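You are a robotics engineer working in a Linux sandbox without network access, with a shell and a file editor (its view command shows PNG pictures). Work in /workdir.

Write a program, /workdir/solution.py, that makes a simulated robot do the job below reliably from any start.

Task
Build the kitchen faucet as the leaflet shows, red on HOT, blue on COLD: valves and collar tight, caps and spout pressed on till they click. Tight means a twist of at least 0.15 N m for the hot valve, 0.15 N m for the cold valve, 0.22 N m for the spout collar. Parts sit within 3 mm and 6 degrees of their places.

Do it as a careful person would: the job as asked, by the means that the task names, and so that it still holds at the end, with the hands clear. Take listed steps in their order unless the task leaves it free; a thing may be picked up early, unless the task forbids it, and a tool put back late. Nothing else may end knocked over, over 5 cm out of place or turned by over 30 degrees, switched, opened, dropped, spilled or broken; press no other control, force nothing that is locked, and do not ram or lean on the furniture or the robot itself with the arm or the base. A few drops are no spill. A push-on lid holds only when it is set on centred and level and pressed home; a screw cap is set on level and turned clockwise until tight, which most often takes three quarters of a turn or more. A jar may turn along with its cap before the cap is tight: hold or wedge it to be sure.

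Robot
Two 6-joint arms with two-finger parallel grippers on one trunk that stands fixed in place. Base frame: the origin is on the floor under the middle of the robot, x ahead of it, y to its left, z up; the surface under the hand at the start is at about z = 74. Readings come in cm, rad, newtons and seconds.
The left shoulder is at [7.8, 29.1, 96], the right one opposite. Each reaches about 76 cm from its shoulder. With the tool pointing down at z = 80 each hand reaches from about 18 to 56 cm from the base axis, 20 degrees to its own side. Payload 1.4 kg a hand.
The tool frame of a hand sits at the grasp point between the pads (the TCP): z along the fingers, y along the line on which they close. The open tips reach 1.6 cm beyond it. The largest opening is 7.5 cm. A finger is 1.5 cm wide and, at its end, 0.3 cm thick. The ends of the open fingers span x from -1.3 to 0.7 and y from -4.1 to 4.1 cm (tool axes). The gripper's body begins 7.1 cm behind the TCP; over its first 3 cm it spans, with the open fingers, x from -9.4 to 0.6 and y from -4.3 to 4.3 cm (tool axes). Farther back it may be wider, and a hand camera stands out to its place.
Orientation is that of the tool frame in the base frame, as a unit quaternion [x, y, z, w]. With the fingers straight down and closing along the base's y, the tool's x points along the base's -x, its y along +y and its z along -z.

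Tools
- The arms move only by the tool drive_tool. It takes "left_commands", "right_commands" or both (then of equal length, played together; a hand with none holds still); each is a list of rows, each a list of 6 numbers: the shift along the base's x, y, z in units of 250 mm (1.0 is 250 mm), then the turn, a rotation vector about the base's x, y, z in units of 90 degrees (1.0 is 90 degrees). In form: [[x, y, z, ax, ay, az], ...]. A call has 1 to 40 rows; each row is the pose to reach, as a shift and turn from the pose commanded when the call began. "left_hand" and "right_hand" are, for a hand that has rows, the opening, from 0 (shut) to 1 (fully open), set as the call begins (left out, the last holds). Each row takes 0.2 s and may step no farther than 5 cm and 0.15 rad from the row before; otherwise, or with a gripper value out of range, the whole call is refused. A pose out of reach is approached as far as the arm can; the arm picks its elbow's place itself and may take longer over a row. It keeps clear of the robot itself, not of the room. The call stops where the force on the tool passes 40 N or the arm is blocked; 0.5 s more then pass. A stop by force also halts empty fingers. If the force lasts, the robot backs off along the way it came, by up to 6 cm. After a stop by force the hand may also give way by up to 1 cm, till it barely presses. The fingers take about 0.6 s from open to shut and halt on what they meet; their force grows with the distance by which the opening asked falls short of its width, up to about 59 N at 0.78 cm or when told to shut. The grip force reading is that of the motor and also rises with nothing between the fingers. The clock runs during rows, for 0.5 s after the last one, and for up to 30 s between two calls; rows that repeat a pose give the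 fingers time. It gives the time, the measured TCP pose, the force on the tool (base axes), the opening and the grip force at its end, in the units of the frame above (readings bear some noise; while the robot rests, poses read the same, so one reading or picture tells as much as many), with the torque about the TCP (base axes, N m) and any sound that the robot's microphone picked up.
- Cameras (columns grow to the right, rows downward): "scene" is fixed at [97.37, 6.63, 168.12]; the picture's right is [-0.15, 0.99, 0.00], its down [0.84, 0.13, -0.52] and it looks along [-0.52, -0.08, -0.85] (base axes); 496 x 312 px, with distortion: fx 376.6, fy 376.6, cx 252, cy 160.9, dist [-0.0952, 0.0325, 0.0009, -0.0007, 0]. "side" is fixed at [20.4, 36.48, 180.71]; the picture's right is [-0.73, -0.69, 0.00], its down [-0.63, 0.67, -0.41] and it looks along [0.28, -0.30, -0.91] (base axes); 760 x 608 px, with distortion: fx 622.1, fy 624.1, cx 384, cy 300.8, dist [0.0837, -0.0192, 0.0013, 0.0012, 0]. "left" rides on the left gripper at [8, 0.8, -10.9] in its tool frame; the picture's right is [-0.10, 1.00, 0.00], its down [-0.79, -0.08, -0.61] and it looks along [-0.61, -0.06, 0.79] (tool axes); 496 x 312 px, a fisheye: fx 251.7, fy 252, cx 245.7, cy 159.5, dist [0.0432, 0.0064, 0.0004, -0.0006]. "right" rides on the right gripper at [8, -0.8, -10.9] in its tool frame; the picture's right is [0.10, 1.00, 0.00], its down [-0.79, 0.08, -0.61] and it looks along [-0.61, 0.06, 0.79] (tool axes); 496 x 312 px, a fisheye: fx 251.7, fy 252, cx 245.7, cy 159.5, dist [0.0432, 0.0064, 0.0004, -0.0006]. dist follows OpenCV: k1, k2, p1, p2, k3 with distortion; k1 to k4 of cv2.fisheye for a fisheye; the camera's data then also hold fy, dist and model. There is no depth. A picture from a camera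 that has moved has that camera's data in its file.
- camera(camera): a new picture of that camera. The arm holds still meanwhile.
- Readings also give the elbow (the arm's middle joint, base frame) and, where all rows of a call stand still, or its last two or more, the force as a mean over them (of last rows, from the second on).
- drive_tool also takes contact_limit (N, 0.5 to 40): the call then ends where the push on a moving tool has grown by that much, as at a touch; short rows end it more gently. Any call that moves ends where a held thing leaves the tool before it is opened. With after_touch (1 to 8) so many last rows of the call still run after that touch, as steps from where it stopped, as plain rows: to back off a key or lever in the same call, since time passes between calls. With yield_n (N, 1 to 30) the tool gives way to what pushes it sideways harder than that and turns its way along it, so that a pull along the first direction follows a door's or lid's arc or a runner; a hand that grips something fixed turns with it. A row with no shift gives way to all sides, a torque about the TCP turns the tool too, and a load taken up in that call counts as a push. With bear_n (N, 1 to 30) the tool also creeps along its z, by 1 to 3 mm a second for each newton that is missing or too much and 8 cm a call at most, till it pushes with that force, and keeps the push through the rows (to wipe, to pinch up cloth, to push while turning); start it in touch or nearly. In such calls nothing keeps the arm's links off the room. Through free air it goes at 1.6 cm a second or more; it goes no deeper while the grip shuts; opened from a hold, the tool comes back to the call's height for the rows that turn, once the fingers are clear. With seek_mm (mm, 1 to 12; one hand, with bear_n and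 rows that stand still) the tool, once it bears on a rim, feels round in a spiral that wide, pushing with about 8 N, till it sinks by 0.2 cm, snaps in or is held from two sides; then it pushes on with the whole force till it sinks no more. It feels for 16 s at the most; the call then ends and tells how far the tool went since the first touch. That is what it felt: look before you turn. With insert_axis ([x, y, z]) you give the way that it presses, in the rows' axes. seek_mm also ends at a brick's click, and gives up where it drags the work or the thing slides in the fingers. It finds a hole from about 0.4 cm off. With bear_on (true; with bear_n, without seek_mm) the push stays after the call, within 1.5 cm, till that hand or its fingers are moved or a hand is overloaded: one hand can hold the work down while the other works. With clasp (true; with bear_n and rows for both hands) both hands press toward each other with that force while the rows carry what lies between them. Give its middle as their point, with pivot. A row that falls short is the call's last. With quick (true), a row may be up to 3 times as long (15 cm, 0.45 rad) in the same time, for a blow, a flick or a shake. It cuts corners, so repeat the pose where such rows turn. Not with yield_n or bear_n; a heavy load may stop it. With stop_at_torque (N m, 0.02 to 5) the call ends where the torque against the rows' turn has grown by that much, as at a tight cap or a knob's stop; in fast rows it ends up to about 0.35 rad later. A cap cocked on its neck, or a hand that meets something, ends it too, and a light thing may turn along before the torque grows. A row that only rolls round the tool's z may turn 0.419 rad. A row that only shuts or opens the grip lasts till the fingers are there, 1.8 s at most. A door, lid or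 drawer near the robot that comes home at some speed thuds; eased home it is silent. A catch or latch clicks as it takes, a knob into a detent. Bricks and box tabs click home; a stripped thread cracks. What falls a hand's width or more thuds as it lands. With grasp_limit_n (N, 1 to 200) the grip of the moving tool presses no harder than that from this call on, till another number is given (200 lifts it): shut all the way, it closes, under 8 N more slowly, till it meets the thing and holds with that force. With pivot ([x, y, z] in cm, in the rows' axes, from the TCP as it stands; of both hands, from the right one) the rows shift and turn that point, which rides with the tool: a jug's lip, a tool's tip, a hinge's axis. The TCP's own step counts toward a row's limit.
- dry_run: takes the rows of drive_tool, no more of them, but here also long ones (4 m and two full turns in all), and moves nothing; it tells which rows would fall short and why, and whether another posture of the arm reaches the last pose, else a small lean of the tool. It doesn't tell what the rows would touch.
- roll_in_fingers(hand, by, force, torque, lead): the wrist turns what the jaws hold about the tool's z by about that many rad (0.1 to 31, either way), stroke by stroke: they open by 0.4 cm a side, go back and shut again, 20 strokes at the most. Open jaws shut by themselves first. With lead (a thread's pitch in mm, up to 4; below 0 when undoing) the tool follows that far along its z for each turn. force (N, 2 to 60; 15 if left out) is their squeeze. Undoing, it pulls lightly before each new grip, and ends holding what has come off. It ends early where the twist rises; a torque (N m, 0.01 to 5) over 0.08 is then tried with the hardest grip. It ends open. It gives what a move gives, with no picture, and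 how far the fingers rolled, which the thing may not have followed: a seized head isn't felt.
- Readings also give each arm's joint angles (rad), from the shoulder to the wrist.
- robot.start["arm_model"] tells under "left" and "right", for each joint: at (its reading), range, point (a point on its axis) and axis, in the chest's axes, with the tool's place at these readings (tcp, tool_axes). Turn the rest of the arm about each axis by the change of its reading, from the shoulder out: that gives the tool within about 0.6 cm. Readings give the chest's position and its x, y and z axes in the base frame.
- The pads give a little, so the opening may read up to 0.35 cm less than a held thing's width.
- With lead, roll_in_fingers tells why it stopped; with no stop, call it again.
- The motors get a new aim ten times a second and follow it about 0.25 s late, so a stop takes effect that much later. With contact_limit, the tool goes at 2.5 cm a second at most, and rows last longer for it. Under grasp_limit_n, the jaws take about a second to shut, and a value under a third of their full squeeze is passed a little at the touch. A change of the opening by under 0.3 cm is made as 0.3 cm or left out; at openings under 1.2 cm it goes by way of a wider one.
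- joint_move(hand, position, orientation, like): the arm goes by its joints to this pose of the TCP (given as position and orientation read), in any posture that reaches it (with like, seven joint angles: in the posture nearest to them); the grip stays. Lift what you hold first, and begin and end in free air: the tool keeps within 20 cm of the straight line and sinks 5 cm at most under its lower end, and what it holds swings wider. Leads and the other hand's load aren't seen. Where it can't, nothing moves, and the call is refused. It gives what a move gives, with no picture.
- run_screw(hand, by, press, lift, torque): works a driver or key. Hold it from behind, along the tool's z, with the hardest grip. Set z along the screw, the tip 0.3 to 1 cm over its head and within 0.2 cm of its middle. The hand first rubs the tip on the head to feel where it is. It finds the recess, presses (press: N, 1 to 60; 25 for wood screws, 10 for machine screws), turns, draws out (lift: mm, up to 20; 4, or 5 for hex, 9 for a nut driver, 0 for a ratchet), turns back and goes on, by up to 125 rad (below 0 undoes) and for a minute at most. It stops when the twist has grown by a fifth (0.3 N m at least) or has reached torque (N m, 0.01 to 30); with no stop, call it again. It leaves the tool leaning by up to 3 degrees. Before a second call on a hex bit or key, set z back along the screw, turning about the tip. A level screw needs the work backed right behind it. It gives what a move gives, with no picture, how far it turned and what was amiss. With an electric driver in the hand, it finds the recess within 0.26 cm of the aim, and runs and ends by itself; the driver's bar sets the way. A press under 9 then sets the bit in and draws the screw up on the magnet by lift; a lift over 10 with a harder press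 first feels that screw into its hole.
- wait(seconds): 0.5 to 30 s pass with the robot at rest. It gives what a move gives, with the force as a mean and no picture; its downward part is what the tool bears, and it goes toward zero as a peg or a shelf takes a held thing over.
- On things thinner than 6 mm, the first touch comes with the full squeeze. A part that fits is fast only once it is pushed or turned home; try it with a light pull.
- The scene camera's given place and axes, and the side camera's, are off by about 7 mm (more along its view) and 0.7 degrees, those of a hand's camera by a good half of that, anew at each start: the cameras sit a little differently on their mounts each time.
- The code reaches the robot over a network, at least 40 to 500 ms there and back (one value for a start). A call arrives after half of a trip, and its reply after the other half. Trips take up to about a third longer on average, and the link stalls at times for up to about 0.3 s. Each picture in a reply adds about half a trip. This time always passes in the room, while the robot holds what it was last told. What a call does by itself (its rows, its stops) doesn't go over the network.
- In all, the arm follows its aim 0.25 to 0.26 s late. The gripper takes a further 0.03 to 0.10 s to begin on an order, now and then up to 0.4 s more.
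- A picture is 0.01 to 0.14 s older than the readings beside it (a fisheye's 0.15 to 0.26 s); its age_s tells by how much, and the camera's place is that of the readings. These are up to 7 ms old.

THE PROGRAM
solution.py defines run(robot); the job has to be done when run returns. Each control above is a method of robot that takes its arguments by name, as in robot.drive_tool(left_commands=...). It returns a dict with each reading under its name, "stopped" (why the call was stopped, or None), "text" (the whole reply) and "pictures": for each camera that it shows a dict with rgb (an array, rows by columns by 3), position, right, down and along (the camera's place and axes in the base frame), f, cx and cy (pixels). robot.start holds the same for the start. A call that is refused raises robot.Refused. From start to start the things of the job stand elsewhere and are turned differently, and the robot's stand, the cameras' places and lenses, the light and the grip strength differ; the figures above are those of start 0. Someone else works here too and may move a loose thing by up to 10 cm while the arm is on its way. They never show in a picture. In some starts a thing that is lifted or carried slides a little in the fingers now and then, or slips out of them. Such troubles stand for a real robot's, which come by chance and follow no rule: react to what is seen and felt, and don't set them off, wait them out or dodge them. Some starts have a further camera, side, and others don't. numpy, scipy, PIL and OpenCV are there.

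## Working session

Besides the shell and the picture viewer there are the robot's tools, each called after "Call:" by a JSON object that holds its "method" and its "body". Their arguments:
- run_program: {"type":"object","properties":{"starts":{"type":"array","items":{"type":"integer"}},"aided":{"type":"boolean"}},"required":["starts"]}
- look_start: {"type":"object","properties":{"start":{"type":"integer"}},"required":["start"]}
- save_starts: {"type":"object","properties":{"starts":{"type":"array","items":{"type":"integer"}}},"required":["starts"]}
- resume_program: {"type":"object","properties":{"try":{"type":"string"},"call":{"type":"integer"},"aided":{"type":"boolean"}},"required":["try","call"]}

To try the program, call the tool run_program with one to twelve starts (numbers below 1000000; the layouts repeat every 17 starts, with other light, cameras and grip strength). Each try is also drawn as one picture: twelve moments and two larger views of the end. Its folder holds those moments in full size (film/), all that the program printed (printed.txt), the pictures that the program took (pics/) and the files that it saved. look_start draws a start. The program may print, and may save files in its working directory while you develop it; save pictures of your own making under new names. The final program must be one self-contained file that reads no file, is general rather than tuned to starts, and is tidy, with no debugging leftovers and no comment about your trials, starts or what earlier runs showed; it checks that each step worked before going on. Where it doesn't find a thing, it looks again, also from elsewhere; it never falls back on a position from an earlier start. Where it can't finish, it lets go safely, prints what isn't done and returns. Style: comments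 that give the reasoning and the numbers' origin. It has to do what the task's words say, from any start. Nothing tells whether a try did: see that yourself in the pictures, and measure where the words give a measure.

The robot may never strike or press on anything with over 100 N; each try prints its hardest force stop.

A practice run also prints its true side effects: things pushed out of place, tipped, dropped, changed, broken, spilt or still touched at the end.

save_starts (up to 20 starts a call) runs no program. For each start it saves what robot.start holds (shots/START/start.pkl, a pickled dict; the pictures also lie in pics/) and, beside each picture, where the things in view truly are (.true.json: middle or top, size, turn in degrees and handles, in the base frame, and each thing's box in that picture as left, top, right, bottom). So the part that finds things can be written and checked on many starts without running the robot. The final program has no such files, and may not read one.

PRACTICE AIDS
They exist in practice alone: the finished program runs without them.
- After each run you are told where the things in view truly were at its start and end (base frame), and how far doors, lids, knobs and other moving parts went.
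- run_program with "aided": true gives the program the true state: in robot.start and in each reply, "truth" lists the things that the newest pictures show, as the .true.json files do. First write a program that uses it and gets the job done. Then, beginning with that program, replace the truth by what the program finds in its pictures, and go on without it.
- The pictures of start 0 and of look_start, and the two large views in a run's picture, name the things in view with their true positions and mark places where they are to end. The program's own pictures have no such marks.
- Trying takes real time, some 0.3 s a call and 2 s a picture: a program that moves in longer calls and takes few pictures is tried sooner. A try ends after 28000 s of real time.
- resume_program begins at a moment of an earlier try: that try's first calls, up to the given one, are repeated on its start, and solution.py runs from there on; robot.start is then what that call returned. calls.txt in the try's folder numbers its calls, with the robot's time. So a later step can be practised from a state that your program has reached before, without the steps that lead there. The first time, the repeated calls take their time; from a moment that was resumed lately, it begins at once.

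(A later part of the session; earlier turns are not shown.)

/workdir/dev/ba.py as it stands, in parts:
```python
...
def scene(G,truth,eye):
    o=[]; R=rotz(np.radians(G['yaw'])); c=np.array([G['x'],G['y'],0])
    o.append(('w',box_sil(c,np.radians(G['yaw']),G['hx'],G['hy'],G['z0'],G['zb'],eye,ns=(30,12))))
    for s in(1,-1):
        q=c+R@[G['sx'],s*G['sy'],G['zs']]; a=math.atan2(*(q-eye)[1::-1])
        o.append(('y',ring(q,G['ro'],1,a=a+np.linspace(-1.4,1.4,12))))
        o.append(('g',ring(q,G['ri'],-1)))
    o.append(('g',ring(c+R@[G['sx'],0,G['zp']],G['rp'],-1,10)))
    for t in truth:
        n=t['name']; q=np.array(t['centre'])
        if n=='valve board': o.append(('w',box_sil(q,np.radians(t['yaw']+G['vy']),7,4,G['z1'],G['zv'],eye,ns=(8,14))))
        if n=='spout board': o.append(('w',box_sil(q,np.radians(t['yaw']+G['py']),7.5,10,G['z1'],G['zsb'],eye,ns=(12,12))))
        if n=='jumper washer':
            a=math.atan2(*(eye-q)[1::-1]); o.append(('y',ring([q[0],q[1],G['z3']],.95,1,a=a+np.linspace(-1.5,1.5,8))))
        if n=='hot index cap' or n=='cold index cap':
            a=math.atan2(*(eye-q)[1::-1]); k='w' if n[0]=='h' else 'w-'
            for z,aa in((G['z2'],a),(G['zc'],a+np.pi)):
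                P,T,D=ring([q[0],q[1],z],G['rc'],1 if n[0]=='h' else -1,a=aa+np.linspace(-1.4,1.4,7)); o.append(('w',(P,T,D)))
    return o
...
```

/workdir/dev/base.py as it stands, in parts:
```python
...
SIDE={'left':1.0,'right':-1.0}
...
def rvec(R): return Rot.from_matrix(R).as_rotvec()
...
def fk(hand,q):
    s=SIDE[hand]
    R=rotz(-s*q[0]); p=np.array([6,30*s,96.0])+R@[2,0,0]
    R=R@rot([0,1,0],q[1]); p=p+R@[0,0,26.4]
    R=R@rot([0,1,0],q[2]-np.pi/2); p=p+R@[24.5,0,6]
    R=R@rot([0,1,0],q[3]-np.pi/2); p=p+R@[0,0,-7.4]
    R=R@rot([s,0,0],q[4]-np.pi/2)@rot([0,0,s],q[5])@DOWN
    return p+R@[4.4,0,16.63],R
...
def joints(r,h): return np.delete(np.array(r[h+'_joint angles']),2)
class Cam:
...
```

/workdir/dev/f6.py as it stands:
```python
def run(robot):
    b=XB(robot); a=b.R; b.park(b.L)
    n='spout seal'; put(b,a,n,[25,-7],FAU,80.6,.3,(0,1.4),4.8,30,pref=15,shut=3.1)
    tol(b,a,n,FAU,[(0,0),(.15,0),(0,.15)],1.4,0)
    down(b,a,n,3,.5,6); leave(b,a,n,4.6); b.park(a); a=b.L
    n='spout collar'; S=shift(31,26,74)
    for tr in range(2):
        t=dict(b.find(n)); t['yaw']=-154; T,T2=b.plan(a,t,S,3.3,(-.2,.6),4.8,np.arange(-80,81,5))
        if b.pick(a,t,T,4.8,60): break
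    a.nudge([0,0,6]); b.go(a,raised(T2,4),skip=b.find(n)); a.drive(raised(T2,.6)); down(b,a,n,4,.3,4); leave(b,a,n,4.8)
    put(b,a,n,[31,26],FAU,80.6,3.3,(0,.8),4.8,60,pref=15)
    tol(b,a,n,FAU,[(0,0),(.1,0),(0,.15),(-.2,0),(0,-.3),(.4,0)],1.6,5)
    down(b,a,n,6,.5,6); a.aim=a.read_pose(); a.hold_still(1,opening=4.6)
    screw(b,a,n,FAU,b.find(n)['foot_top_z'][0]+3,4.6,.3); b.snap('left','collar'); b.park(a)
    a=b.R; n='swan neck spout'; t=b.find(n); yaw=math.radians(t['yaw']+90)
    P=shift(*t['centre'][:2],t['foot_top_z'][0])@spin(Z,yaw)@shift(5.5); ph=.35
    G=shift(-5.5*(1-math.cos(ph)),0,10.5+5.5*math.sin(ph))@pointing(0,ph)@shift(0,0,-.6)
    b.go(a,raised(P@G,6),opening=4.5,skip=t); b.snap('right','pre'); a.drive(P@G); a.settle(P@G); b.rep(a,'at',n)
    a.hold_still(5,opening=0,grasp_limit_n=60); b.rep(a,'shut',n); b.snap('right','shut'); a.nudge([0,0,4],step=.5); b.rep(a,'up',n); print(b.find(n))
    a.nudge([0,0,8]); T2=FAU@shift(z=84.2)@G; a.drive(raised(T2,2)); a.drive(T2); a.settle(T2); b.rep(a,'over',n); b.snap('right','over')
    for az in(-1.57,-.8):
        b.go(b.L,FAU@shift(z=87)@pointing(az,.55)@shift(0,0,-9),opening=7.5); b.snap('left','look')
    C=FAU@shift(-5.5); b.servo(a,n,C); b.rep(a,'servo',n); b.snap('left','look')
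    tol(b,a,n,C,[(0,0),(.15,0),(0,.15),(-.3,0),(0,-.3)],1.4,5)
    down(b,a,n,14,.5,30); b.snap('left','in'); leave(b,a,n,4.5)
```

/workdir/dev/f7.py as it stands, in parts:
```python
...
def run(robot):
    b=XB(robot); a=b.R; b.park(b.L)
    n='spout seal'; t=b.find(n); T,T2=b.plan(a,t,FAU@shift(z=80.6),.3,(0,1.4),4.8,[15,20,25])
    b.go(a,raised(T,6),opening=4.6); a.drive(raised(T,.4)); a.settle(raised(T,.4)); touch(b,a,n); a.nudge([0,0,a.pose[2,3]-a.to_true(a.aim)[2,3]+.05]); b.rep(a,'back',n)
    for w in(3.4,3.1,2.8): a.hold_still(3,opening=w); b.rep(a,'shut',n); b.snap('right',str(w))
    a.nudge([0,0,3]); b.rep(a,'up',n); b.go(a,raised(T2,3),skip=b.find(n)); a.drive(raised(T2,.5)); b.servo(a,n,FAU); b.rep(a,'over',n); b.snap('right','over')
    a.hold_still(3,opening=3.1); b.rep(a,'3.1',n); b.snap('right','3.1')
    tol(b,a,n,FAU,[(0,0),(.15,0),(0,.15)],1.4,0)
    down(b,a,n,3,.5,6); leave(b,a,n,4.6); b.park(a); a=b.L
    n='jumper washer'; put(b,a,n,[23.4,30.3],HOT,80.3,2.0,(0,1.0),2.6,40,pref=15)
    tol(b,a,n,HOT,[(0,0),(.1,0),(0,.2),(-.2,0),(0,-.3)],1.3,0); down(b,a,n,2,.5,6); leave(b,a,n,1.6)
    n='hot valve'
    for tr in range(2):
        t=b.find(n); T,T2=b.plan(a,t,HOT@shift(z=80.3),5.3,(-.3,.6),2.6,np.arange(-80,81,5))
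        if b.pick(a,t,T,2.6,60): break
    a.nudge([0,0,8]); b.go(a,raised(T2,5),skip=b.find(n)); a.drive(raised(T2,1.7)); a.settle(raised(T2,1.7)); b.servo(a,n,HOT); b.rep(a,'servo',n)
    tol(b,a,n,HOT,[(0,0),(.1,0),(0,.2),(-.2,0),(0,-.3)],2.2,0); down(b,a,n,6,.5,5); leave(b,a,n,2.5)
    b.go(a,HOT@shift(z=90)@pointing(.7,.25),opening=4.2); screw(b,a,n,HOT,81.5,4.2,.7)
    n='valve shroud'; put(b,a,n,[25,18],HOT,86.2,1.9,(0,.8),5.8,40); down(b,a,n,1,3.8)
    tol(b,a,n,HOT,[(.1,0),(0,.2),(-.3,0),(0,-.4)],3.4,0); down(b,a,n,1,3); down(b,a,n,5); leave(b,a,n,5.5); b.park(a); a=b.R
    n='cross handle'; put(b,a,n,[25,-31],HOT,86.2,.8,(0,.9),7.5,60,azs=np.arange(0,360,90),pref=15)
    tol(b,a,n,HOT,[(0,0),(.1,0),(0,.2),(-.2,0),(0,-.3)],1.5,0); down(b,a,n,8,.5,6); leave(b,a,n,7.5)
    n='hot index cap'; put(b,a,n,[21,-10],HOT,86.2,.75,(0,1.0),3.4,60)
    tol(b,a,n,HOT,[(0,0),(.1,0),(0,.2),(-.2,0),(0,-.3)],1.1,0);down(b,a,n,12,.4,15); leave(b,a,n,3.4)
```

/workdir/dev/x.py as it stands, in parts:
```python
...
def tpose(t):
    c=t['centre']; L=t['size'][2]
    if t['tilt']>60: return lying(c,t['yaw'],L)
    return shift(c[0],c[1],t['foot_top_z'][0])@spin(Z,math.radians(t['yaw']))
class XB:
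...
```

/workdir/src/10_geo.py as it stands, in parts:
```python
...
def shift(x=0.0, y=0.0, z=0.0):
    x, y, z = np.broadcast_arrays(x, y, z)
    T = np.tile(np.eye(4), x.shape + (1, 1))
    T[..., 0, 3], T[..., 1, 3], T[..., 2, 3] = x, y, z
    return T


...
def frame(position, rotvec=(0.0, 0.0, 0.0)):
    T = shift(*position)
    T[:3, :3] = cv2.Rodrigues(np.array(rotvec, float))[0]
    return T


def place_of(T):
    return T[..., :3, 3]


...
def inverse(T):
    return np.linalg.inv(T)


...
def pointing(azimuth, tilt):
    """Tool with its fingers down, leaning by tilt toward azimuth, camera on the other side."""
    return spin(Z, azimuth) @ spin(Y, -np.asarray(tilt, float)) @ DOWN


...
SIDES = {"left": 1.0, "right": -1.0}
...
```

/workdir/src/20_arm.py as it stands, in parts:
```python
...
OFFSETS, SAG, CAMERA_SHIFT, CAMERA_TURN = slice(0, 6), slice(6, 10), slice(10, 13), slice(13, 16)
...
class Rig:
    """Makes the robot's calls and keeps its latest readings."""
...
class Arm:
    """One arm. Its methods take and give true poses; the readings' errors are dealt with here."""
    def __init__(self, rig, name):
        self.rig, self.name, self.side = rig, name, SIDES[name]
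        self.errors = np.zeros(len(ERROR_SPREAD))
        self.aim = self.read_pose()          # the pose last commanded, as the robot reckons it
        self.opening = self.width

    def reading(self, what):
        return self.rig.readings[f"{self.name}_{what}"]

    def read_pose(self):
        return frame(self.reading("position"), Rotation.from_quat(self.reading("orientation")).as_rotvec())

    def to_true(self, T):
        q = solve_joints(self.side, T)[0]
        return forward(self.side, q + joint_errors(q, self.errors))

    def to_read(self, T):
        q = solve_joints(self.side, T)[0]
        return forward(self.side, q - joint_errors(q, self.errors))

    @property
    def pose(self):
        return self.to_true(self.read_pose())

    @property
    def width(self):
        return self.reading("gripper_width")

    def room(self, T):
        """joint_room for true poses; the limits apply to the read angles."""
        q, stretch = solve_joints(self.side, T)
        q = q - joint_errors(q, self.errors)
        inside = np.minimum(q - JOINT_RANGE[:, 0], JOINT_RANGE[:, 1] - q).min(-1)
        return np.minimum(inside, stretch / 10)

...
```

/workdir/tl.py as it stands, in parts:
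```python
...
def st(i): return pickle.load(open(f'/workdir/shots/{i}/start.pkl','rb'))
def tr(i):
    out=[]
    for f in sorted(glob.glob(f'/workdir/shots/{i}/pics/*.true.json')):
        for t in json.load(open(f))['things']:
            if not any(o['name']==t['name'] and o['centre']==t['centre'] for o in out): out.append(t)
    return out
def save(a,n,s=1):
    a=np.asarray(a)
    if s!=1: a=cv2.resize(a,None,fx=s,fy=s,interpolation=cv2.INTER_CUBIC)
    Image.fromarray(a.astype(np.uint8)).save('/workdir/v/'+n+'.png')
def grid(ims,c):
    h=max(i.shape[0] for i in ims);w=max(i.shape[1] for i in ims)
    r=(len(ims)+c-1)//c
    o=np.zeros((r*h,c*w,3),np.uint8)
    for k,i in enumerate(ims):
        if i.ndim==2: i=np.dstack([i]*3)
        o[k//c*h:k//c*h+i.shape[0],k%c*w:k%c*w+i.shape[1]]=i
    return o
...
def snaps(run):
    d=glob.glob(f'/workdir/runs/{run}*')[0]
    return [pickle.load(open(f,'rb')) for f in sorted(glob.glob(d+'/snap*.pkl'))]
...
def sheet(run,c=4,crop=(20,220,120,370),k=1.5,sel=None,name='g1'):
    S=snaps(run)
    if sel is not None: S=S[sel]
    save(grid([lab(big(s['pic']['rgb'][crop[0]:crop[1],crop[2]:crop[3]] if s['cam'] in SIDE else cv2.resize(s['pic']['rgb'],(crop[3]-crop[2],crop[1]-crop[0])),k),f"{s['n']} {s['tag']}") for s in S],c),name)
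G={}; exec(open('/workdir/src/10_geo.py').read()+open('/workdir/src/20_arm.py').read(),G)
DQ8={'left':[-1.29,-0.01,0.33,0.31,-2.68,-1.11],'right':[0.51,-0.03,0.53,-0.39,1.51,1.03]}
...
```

View /workdir/v/g1.png

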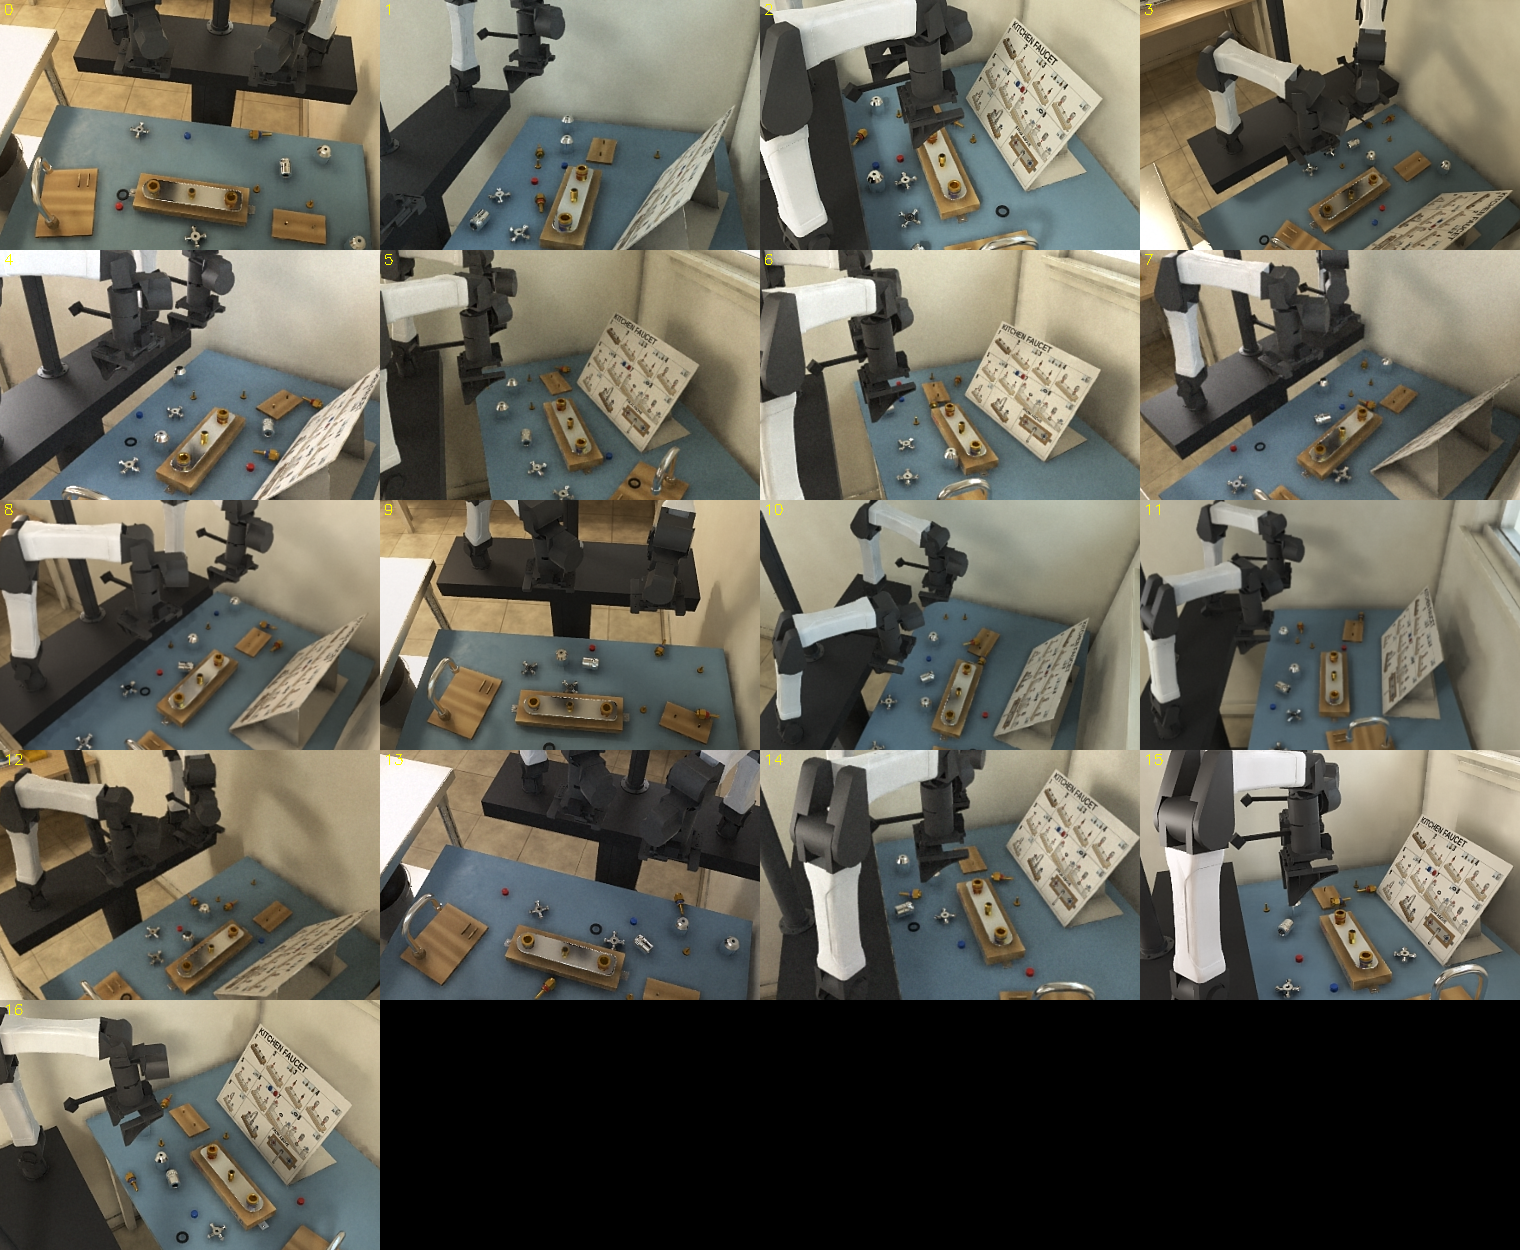

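View /workdir/v/g2.png

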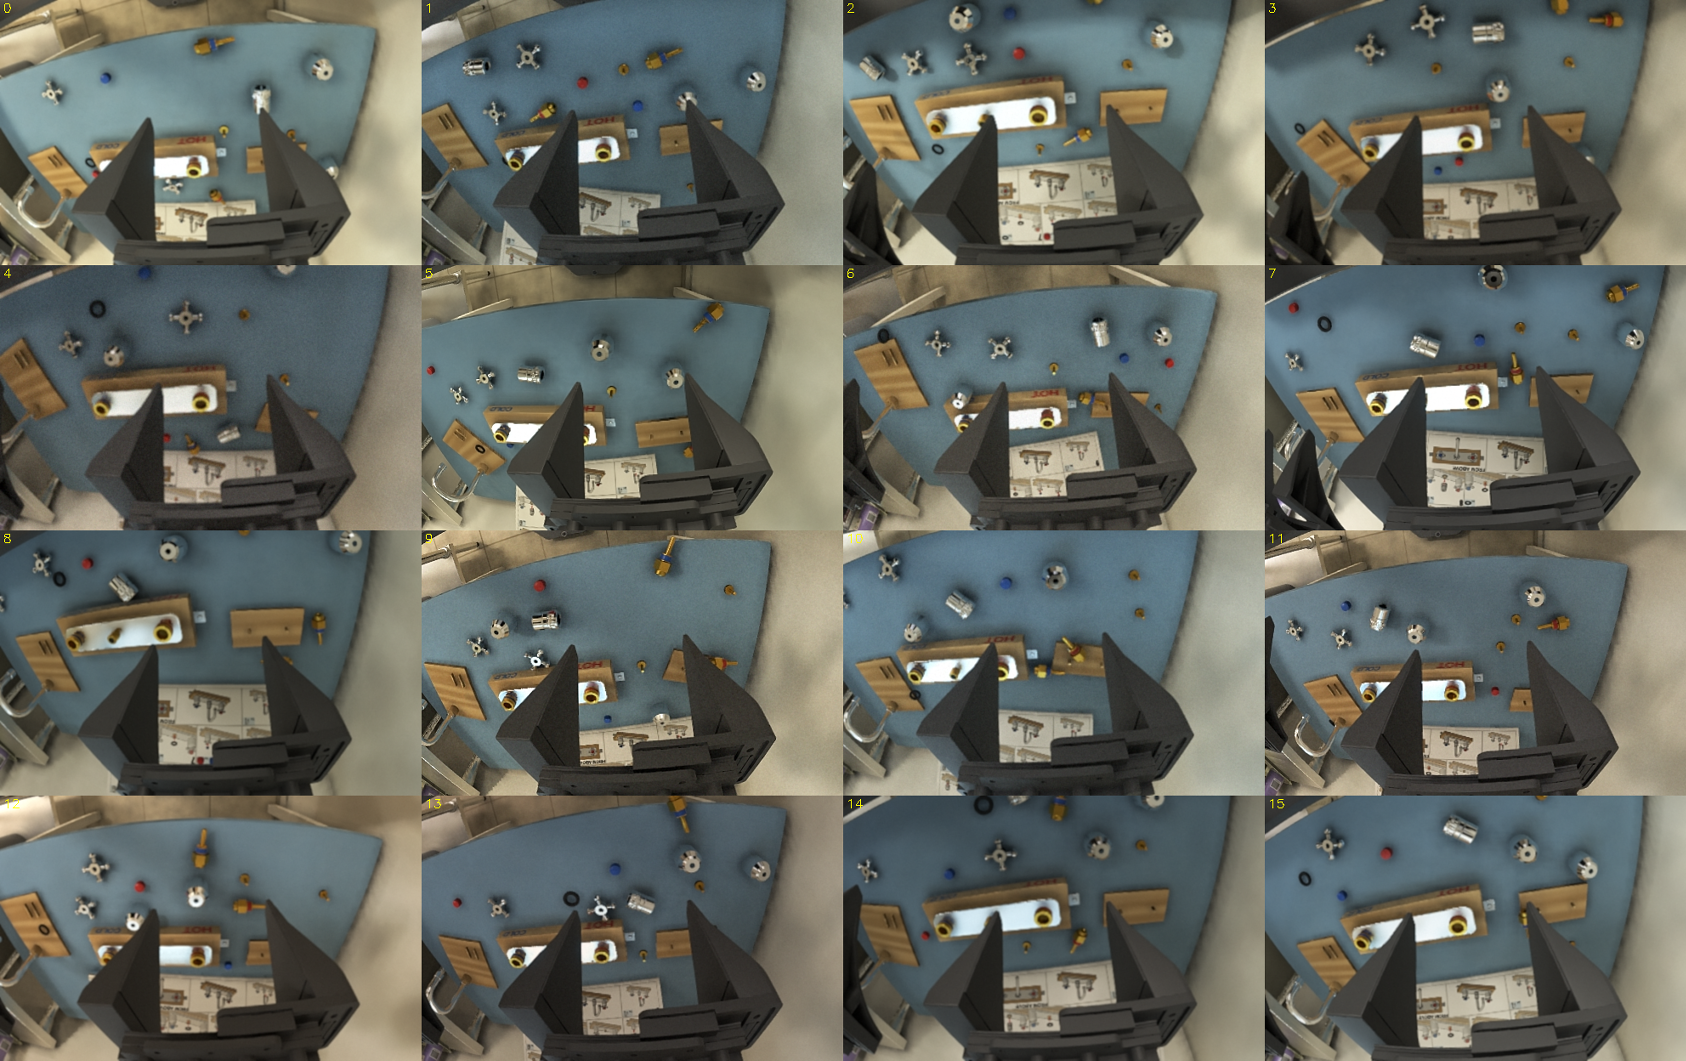

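```bash
cd /workdir; python3 - <<'E'
from tl import *
ab={'jumper washer':'W','hot valve':'Vh','cold valve':'Vc','valve shroud':'S','cross handle':'H','hot index cap':'Ch','cold index cap':'Cc','spout seal':'O','spout collar':'K','swan neck spout':'Sp'}
for i in range(17):
    o=[]
    for t in sorted(tr(i),key=lambda t:list(ab).index(t['name']) if t['name'] in ab else 99):
        if t['name'] not in ab: continue
        c=t['centre']; d=min(np.hypot(c[0]-6,c[1]-s) for s in(30,-30))
        k=ab[t['name']]; ex=''
        if k in('Vh','Vc','K') : ex=f"/{t['tilt']:.0f}"
        elif t['tilt']>2 : ex=f"/{t['tilt']:.0f}"
        if k=='Sp': ex=f"y{t['yaw']:.0f}"
        elif t['foot_top_z'][0]>74.15: ex+=f"z{t['foot_top_z'][0]:.1f}"
        o.append(f"{k}({c[0]:.0f},{c[1]:.0f}){ex}{'*%d'%d if d>52 else ''}")
    print(i,len(o),' '.join(o))
print(tr(0)[0])
E
```

```text
0 13 W(47,17) W(50,32) Vh(69,14)/90*65 Vc(29,17)/90 S(60,43)*55 S(34,35) H(33,-19) H(64,2)*63 Ch(58,-19)*53 Cc(33,-5) O(55,-19) K(40,25)/90 Sp(61,-36)y-78*55
1 13 W(34,16) W(69,30)*62 Vh(40,-1)/90 Vc(32,24)/90 S(40,27) S(38,41) H(38,-12) H(28,0) Ch(35,9) Cc(42,18) O(52,-17) K(27,-11)/90 Sp(44,-35)y-87
2 13 W(32,22) W(51,4) Vh(18,14)/90 Vc(48,12)/90 S(26,27) S(20,-5) H(28,-6) H(26,-18) Ch(28,3) Cc(21,2) O(49,-22) K(25,-28)/90 Sp(42,-39)y-95
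3 13 W(31,26) W(30,1) Vh(23,32)/90 Vc(19,23)/90 S(55,33) S(35,12) H(24,-10) H(22,2) Ch(53,2)*54 Cc(55,-4)*56 O(38,-38) K(25,11)/90 Sp(50,-34)y-69
4 13 W(42,32) W(29,24) Vh(62,40)/90*56 Vc(58,11)/90*55 S(20,30) S(33,0) H(31,-10) H(29,14) Ch(57,5)*56 Cc(20,8) O(25,-3) K(55,20)/90 Sp(40,-31)y-75
5 13 W(45,12) W(48,30) Vh(62,32)/90*55 Vc(30,30)/90 S(35,11) S(40,24) H(40,-17) H(45,-28) Ch(37,-35) Cc(61,-18)*56 O(64,-30)z75.0*57 K(40,-4)/90 Sp(68,-36)y-54*62
6 13 W(57,44)*53 W(42,18) Vh(65,37)/90*59 Vc(52,26)/88 S(35,39) S(46,-4) H(36,8) H(33,-6) Ch(43,44) Cc(41,33) O(29,-19)/20 K(34,27)/90 Sp(41,-27)y-89
7 13 W(33,25) W(32,15) Vh(40,14)/90 Vc(24,33)/90 S(22,10) S(33,36) H(52,-15) H(32,-37) Ch(20,-29) Cc(34,7) O(25,-23) K(33,-2)/90 Sp(52,-39)y-90
8 13 W(19,14) W(23,30) Vh(50,36)/90 Vc(42,45)/90 S(25,47) S(25,19) H(25,-31) H(21,-10) Ch(24,2) Cc(21,39) O(26,-7) K(30,8)/90 Sp(47,-27)y-91
9 13 W(51,26) W(36,44) Vh(52,44)/90z75.0 Vc(29,32)/90 S(66,30)*59 S(36,1) H(46,4) H(40,-9) Ch(31,10) Cc(67,16)*62 O(65,0)*65 K(37,10)/90 Sp(53,-30)y-105
10 13 W(32,41) W(40,43) Vh(46,30)/90z75.0 Vc(53,25)/88 S(32,27) S(39,-2) H(26,-4) H(29,-22) Ch(59,1)*60 Cc(32,18) O(59,-14)/27*55 K(35,9)/90 Sp(58,-25)y-86
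11 13 W(45,21) W(39,24) Vh(40,32)/90 Vc(66,40)/89*60 S(33,27) S(39,5) H(40,-15) H(36,-29) Ch(58,20)*52 Cc(33,-11) O(71,-34)/22*65 K(36,-3)/90 Sp(63,-30)y-80*57
12 13 W(37,24) W(40,42) Vh(43,26)/90 Vc(31,16)/90 S(39,15) S(44,3) H(34,-4) H(42,-9) Ch(38,4) Cc(61,22)*55 O(48,-24)z75.0 K(65,-14)/90*61 Sp(49,-32)y-86
13 13 W(59,14)*55 W(42,26) Vh(63,-8)/90*61 Vc(28,22)/90 S(36,23) S(38,37) H(45,6) H(42,-16) Ch(39,-28) Cc(37,10) O(42,0) K(44,14)/90 Sp(58,-41)y-105*53
14 13 W(33,29) W(54,4)*54 Vh(54,16)/90 Vc(24,16)/90 S(33,21) S(24,30) H(32,4) H(28,-28) Ch(48,-20) Cc(34,-7) O(23,3) K(22,9)/90 Sp(47,-36)y-104
15 13 W(57,34) W(24,28) Vh(59,29)/90*53 Vc(48,23)/90z75.0 S(37,34) S(33,23) H(56,-7)*54 H(24,-10) Ch(29,0) Cc(34,-13) O(28,-21) K(28,14)/90 Sp(54,-32)y-90
16 13 W(63,21)*57 W(44,30) Vh(54,46)/90 Vc(29,20)/90 S(40,22) S(41,37) H(41,-6) H(34,-16) Ch(67,-11)*64 Cc(39,2) O(33,-3) K(40,14)/90 Sp(57,-29)y-72
{'name': 'jumper washer', 'centre': [47.2, 17.1, 75.4], 'size': [1.9, 1.9, 2.8], 'yaw': 38.0, 'tilt': 0, 'foot_top_z': [74.0, 76.8], 'box': [258, 147, 269, 162]}
```

```bash
cd /workdir; python3 - <<'E'
from tl import *
S=[]
for r in('014','015','016','017'):
    s=snaps(r); print(r,[(k,x['tag']) for k,x in enumerate(s)])
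sheet('017',6,(30,210,140,350),1.3)
E
```

```text
014 [(0, 'pre'), (1, 'shut'), (2, 'over'), (3, 'in'), (4, 'off'), (5, 'pre'), (6, 'shut'), (7, 'over'), (8, 'in'), (9, 'off'), (10, 'pre'), (11, 'shut'), (12, 'over'), (13, 'in'), (14, 'off')]
015 [(0, ''), (1, 'pre'), (2, 'shut'), (3, 'over'), (4, 'in'), (5, 'off'), (6, 'pre'), (7, 'shut'), (8, 'over'), (9, 'in'), (10, 'off')]
016 [(0, 'pre'), (1, 'shut'), (2, 'over'), (3, 'in'), (4, 'off'), (5, 'pre'), (6, 'shut'), (7, 'in'), (8, 'off'), (9, 'pre'), (10, 'shut'), (11, 'over'), (12, 'collar'), (13, 'pre'), (14, 'shut'), (15, 'over'), (16, 'look'), (17, 'look'), (18, 'look'), (19, 'in'), (20, 'in'), (21, 'off')]
017 [(0, '3.4'), (1, '3.1'), (2, '2.8'), (3, 'over'), (4, '3.1'), (5, 'in'), (6, 'off'), (7, 'pre'), (8, 'shut'), (9, 'over'), (10, 'in'), (11, 'off'), (12, 'pre'), (13, 'shut'), (14, 'in'), (15, 'off'), (16, 'pre'), (17, 'shut'), (18, 'over'), (19, 'in'), (20, 'off'), (21, 'pre'), (22, 'shut'), (23, 'over'), (24, 'in'), (25, 'off'), (26, 'pre'), (27, 'shut'), (28, 'over'), (29, 'in'), (30, 'off')]
```

View /workdir/v/g1.png

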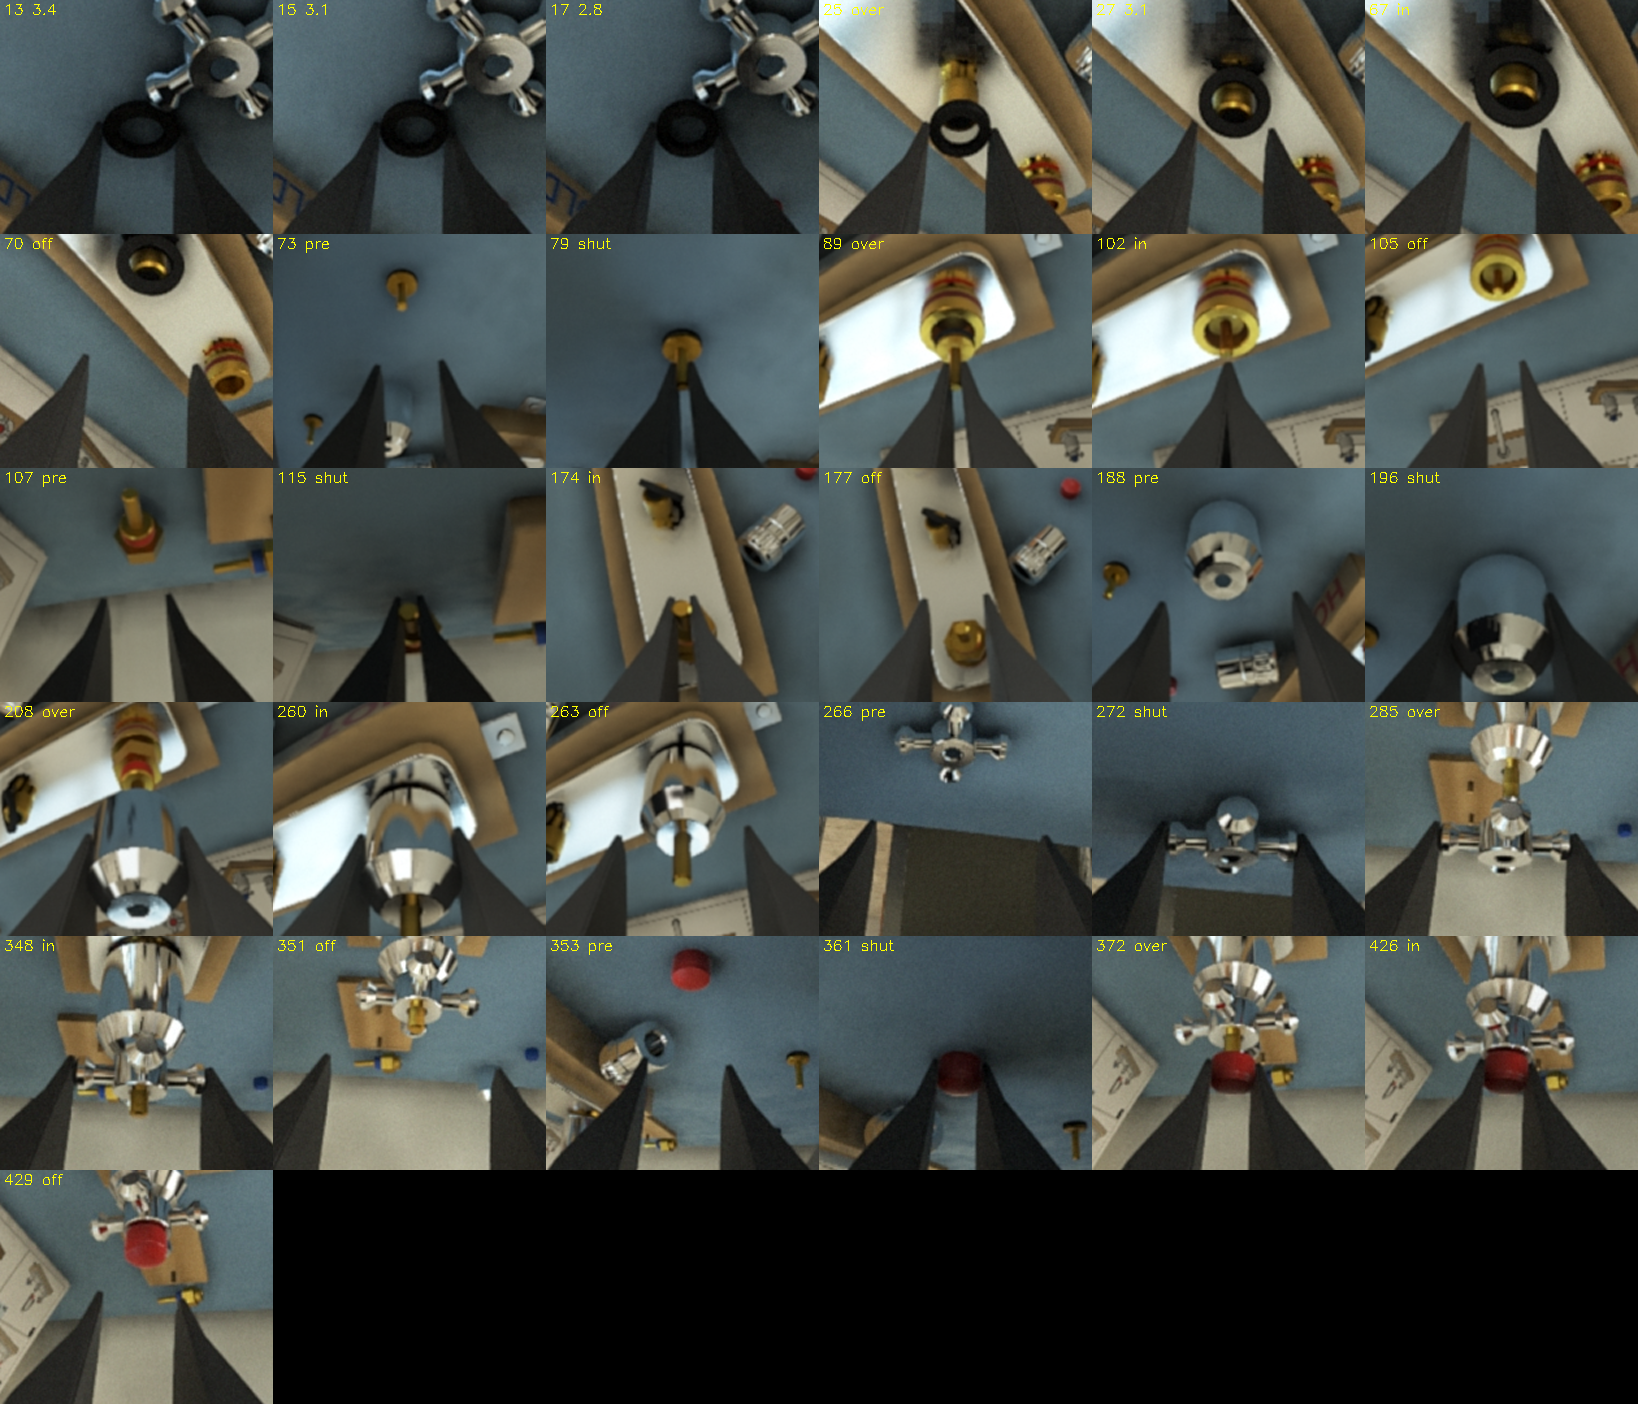

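```bash
cd /workdir
python3 - <<'E'
from tl import *
for i in range(0,17,2):
    s=st(i)
    for h in SIDE:
        d=s['pictures'][h]; c=Cam(d); p,R=pose(s,h)
        print(i,h[0],(c.p-p)@R,np.round((R.T@c.R)[:,2],3),np.round((R.T@c.R)[:,0],3),d['f'],d['cx'],d['cy'],d['rgb'].shape,np.round(s[h+'_position']))
np.set_printoptions(precision=8); print(d['right'],d['position'],d['dist'])
print([ (t['name'],t['size']) for t in tr(8)])
E
```

```text
0 l [  8.08   0.84 -10.84] [-0.61 -0.06  0.79] [-0.1   0.99 -0.  ] 251.7 245.7 159.5 (312, 496, 3) [ 29.  16. 100.]
0 r [  8.    -0.77 -10.91] [-0.61  0.06  0.79] [ 0.1   0.99 -0.  ] 251.7 245.7 159.5 (312, 496, 3) [ 30. -14. 100.]
2 l [  8.02   0.89 -10.87] [-0.61 -0.06  0.79] [-0.1   0.99 -0.  ] 251.7 245.7 159.5 (312, 496, 3) [ 26.   9. 100.]
2 r [  8.    -0.81 -10.91] [-0.61  0.06  0.79] [0.1  0.99 0.  ] 251.7 245.7 159.5 (312, 496, 3) [ 30. -15. 100.]
4 l [  7.93   0.81 -10.82] [-0.61 -0.06  0.79] [-0.1   0.99 -0.  ] 251.7 245.7 159.5 (312, 496, 3) [ 29.  17. 100.]
4 r [  8.09  -0.81 -10.89] [-0.61  0.06  0.79] [ 0.1   0.99 -0.  ] 251.7 245.7 159.5 (312, 496, 3) [ 27.  -6. 100.]
6 l [  8.09   0.81 -10.82] [-0.61 -0.06  0.79] [-0.1   0.99  0.  ] 251.7 245.7 159.5 (312, 496, 3) [ 28.  19. 102.]
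6 r [  7.92  -0.79 -10.92] [-0.61  0.06  0.79] [ 0.1   0.99 -0.  ] 251.7 245.7 159.5 (312, 496, 3) [ 27.  -7. 100.]
8 l [  7.93   0.77 -10.85] [-0.61 -0.06  0.79] [-0.1   0.99  0.  ] 251.7 245.7 159.5 (312, 496, 3) [ 30.  26. 100.]
8 r [  8.03  -0.76 -10.92] [-0.61  0.06  0.79] [ 0.1   0.99 -0.  ] 251.7 245.7 159.5 (312, 496, 3) [ 27.  -5. 100.]
10 l [  8.09   0.8  -10.83] [-0.61 -0.06  0.79] [-0.1   0.99  0.  ] 251.7 245.7 159.5 (312, 496, 3) [ 30.  25. 100.]
10 r [  7.96  -0.76 -10.88] [-0.61  0.06  0.79] [0.1  0.99 0.  ] 251.7 245.7 159.5 (312, 496, 3) [ 27.  -5. 100.]
12 l [  8.03   0.83 -10.86] [-0.61 -0.06  0.79] [-0.09  1.   -0.  ] 251.7 245.7 159.5 (312, 496, 3) [ 29.  17. 100.]
12 r [  7.99  -0.81 -10.91] [-0.61  0.06  0.79] [ 0.1   0.99 -0.  ] 251.7 245.7 159.5 (312, 496, 3) [ 26.  -7. 100.]
14 l [  8.05   0.7  -10.85] [-0.61 -0.06  0.79] [-0.1   0.99  0.  ] 251.7 245.7 159.5 (312, 496, 3) [ 31.  13. 100.]
14 r [  8.    -0.76 -10.93] [-0.61  0.06  0.79] [0.1  0.99 0.  ] 251.7 245.7 159.5 (312, 496, 3) [ 26.  -7. 100.]
16 l [  7.99   0.87 -10.85] [-0.61 -0.06  0.79] [-0.1   0.99  0.  ] 251.7 245.7 159.5 (312, 496, 3) [ 28.  18. 100.]
16 r [  8.02  -0.86 -10.91] [-0.61  0.06  0.79] [0.1  0.99 0.  ] 251.7 245.7 159.5 (312, 496, 3) [ 28. -43. 100.]
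[-0.0943  0.9956 -0.0078] [ 20.29 -43.39 111.17] [ 0.0432  0.0064  0.0004 -0.0006]
[('jumper washer', [1.9, 1.9, 2.8]), ('valve shroud', [4.2, 4.2, 5.2]), ('cross handle', [6.0, 6.0, 1.6]), ('jumper washer', [1.9, 1.9, 2.8]), ('valve shroud', [4.2, 4.2, 5.2]), ('cross handle', [6.0, 6.0, 1.6]), ('spout seal', [3.4, 3.4, 0.5]), ('hot valve', [2.6, 3.0, 6.7]), ('hot index cap', [2.0, 2.0, 1.5]), ('cold valve', [2.6, 3.0, 6.7]), ('cold index cap', [2.0, 2.0, 1.5]), ('spout collar', [3.4, 3.4, 4.8]), ('swan neck spout', [2.2, 13.2, 17.1]), ('valve board', [14.0, 8.0, 2.4]), ('spout board', [15.0, 20.0, 3.2]), ('faucet leaflet', [42.0, 19.3, 26.5])]
```

```bash
cd /workdir; python3 - <<'E'
from tl import *
np.set_printoptions(precision=3)
for run in('005','004','017','007'):
  S=snaps(run)
  for h in SIDE:
    M=[];Q=[]
    for s in S:
        if s['cam']!=h: continue
        c=Cam(s['pic']); p,R=pose(s['r'],h); M.append(np.r_[(c.p-p)@R,np.degrees(rvec(R.T@c.R))])
        p,R=fk(h,joints(s['r'],h)); Q.append(np.r_[(c.p-p)@R,np.degrees(rvec(R.T@c.R))])
    if M: print(run,h,len(M),np.mean(M,0),np.std(M,0),'|',np.mean(Q,0),np.std(Q,0))
Q=[]
for i in range(17):
    s=st(i); h='left'; c=Cam(s['pictures'][h]); p,R=fk(h,joints(s,h)); Q.append(np.r_[(c.p-p)@R,np.degrees(rvec(R.T@c.R))])
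print(np.mean(Q,0),np.std(Q,0)); print([st(i)['chest position'] for i in range(6)],[st(i)['chest axes'][0] for i in range(6)])
E
```

```text
005 left 31 [  7.982   0.755 -10.828 -28.452 -31.4    91.813] [0.042 0.035 0.023 0.044 0.041 0.049] | [  7.981   0.76  -10.826 -28.432 -31.389  91.808] [0.044 0.036 0.019 0.052 0.06  0.045]
005 right 22 [  8.044  -0.764 -10.932 -30.543 -27.764  81.16 ] [0.029 0.024 0.013 0.047 0.066 0.039] | [  8.048  -0.764 -10.92  -30.535 -27.756  81.159] [0.016 0.02  0.019 0.063 0.046 0.047]
004 left 18 [  8.084   0.81  -10.874 -28.563 -31.392  91.825] [0.03  0.025 0.026 0.066 0.086 0.057] | [  8.087   0.804 -10.88  -28.608 -31.419  91.791] [0.028 0.025 0.032 0.061 0.083 0.055]
004 right 7 [  7.982  -0.815 -10.927 -30.714 -27.807  81.071] [0.015 0.028 0.015 0.038 0.045 0.047] | [  7.973  -0.794 -10.928 -30.729 -27.839  81.097] [0.02  0.025 0.02  0.068 0.033 0.037]
017 left 14 [  7.987   0.777 -10.839 -28.435 -31.425  91.807] [0.059 0.058 0.021 0.055 0.058 0.048] | [  7.996   0.771 -10.839 -28.427 -31.393  91.82 ] [0.054 0.056 0.033 0.05  0.066 0.054]
017 right 17 [  8.017  -0.756 -10.924 -30.545 -27.757  81.132] [0.016 0.033 0.016 0.054 0.047 0.038] | [  8.022  -0.768 -10.933 -30.519 -27.795  81.157] [0.03  0.031 0.023 0.062 0.074 0.05 ]
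007 right 4 [  8.04   -0.766 -10.905 -30.614 -27.634  81.049] [0.022 0.051 0.008 0.041 0.081 0.021] | [  8.033  -0.772 -10.919 -30.658 -27.761  81.02 ] [0.021 0.021 0.013 0.033 0.049 0.071]
[  8.009   0.803 -10.838 -28.444 -31.38   91.764] [0.062 0.057 0.033 0.089 0.081 0.06 ]
[[0.0, -0.02, 96.01], [0.0, -0.01, 96.02], [0.01, 0.02, 96.01], [-0.0, 0.01, 96.01], [-0.01, 0.01, 96.0], [0.0, 0.02, 96.0]] [[1.0, -0.0002, 0.0], [1.0, -0.0002, 0.0], [1.0, -0.0002, 0.0], [1.0, -0.0002, 0.0], [1.0, -0.0002, 0.0], [1.0, -0.0002, 0.0]]
```

```bash
cd /workdir; cat > src/40_see.py <<'E'


# ------------------------------------------------------------------ pictures

CAMERA_PITCH = math.radians(37.6)    # the hand cameras look this far off the fingers' direction


class Picture:
    """A picture of a hand camera, with where that camera was."""

    def __init__(self, arm, data):
        self.arm, self.opening, self.read_tool = arm, arm.width, arm.read_pose()
        self.rgb = np.asarray(data["rgb"])
        self.focal, self.middle = np.array([data["f"], data["fy"]]), np.array([data["cx"], data["cy"]])
        self.lens = np.asarray(data["dist"], float)
        self.pose = self.reckoned_pose()

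    def reckoned_pose(self):
        return self.arm.to_true(self.read_tool) @ self.arm.mount

    @property
    def tool(self):
        return self.pose @ inverse(self.arm.mount)

    def project(self, points):
        """Pixels of points, by OpenCV's fisheye model."""
        local = (points - place_of(self.pose)) @ self.pose[:3, :3]
        off_axis = np.hypot(local[..., 0], local[..., 1]) + 1e-9
        angle = np.arctan2(off_axis, local[..., 2])
        bent = angle * np.polyval(np.r_[self.lens[::-1], 1.0], np.minimum(angle, 1.4) ** 2)
        return self.middle + self.focal * local[..., :2] * (bent / off_axis)[..., None]


def viewpoint(arm, target, azimuth, slant, away):
    """Tool pose whose camera sees target from that side, slant off the vertical and away cm off.

    The target comes into the picture's upper part, which the fingers leave free."""
    tool = pointing(azimuth, slant - CAMERA_PITCH + 0.38)
    sight = np.array([math.sin(slant) * math.cos(azimuth), math.sin(slant) * math.sin(azimuth), -math.cos(slant)])
    return shift(*(target - away * sight - place_of(tool @ arm.mount))) @ tool
E
python3 - <<'E'
import re
s=open('src/20_arm.py').read()
s=s.replace('''        self.opening = self.width

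''','''        self.opening = self.width
        camera = rig.robot.start["pictures"][name]
        axes = np.array([camera["right"], camera["down"], camera["along"]], float).T
        self.given_mount = inverse(self.aim) @ frame(camera["position"], Rotation.from_matrix(axes).as_rotvec())

''',1)
s=s.replace('''    @property
    def width(self):''','''    @property
    def mount(self):
        """The camera's pose in the tool frame."""
        return self.given_mount @ frame(self.errors[CAMERA_SHIFT], np.radians(self.errors[CAMERA_TURN]))

    @property
    def width(self):''',1)
open('src/20_arm.py','w').write(s)
E
cat > dv.py <<'E'
# dev helpers on top of the src modules
import glob,pickle,json,types,time,sys
from tl import st,tr,save,grid,lab,big
for _f in sorted(glob.glob('/workdir/src/*.py')): exec(compile(open(_f).read(),_f,'exec'))
np.set_printoptions(precision=2,suppress=True,linewidth=170)
class FakeRobot:
    def __init__(s,start): s.start=start
def arms_of(start):
    rig=Rig(FakeRobot(start)); return rig,{n:Arm(rig,n) for n in SIDES}
def pic_of(arms,rec):
    a=arms[rec['cam']]; a.rig.readings=rec['r']; p=Picture(a,rec['pic']); p.truth=rec.get('truth'); p.tag=rec.get('tag'); p.n=rec.get('n'); return p
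def dots(im,uv,s,col=(255,0,255),r=1.0):
    for u in ((np.asarray(uv).reshape(-1,2)+.5)*s-.5):
        if abs(u).max()<5000: cv2.circle(im,tuple(np.round(u*16).astype(int).tolist()),int(16*r),col,-1,cv2.LINE_AA,4)
E
python3 - <<'E'
from dv import *
ims=[]
for i in range(17):
    s=st(i); rig,A=arms_of(s); p=Picture(A['left'],s['pictures']['left'])
    L=np.log(cv2.GaussianBlur(p.rgb.astype(np.float32),(0,0),.8)+4); u=L[...,0]-L[...,2]; v=L[...,1]-(L[...,0]+L[...,2])/2
    m=(u<-.15); print(i,np.median(u[m]).round(2),np.median(v[m]).round(2),np.median(p.rgb[m],0),np.percentile(u[m],[10,90]))
    if i in(0,4,10): 
        u0,v0=np.median(u[m]),np.median(v[m])
        ims+=[p.rgb,cv2.applyColorMap(np.clip((u-u0+1)*64,0,255).astype(np.uint8),cv2.COLORMAP_TURBO)[...,::-1],cv2.applyColorMap(np.clip((v-v0)*200+128,0,255).astype(np.uint8),cv2.COLORMAP_TURBO)[...,::-1]]
save(grid(ims,3),'g1')
E
```

```text
0 -0.2 0.09 [111. 136. 138.] [-0.24 -0.17]
1 -0.35 0.08 [ 77.  99. 110.] [-0.39 -0.27]
2 -0.23 0.08 [ 94. 115. 118.] [-0.27 -0.19]
3 -0.21 0.08 [ 85. 101. 104.] [-0.24 -0.17]
4 -0.23 0.05 [75. 89. 95.] [-0.27 -0.18]
5 -0.24 0.09 [ 87. 108. 112.] [-0.26 -0.19]
6 -0.25 0.07 [ 90. 111. 117.] [-0.28 -0.19]
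7 -0.31 0.06 [ 83. 104. 114.] [-0.34 -0.23]
8 -0.26 0.07 [73. 90. 96.] [-0.31 -0.2 ]
9 -0.21 0.07 [ 95. 114. 118.] [-0.23 -0.17]
10 -0.34 0.07 [ 88. 113. 126.] [-0.37 -0.24]
11 -0.21 0.05 [ 88. 103. 110.] [-0.24 -0.17]
12 -0.19 0.05 [103. 120. 125.] [-0.21 -0.17]
13 -0.24 0.04 [77. 91. 99.] [-0.27 -0.18]
14 -0.27 0.06 [65. 80. 87.] [-0.31 -0.2 ]
15 -0.3 0.06 [ 85. 105. 115.] [-0.34 -0.21]
16 -0.23 0.06 [ 90. 108. 115.] [-0.26 -0.19]
```

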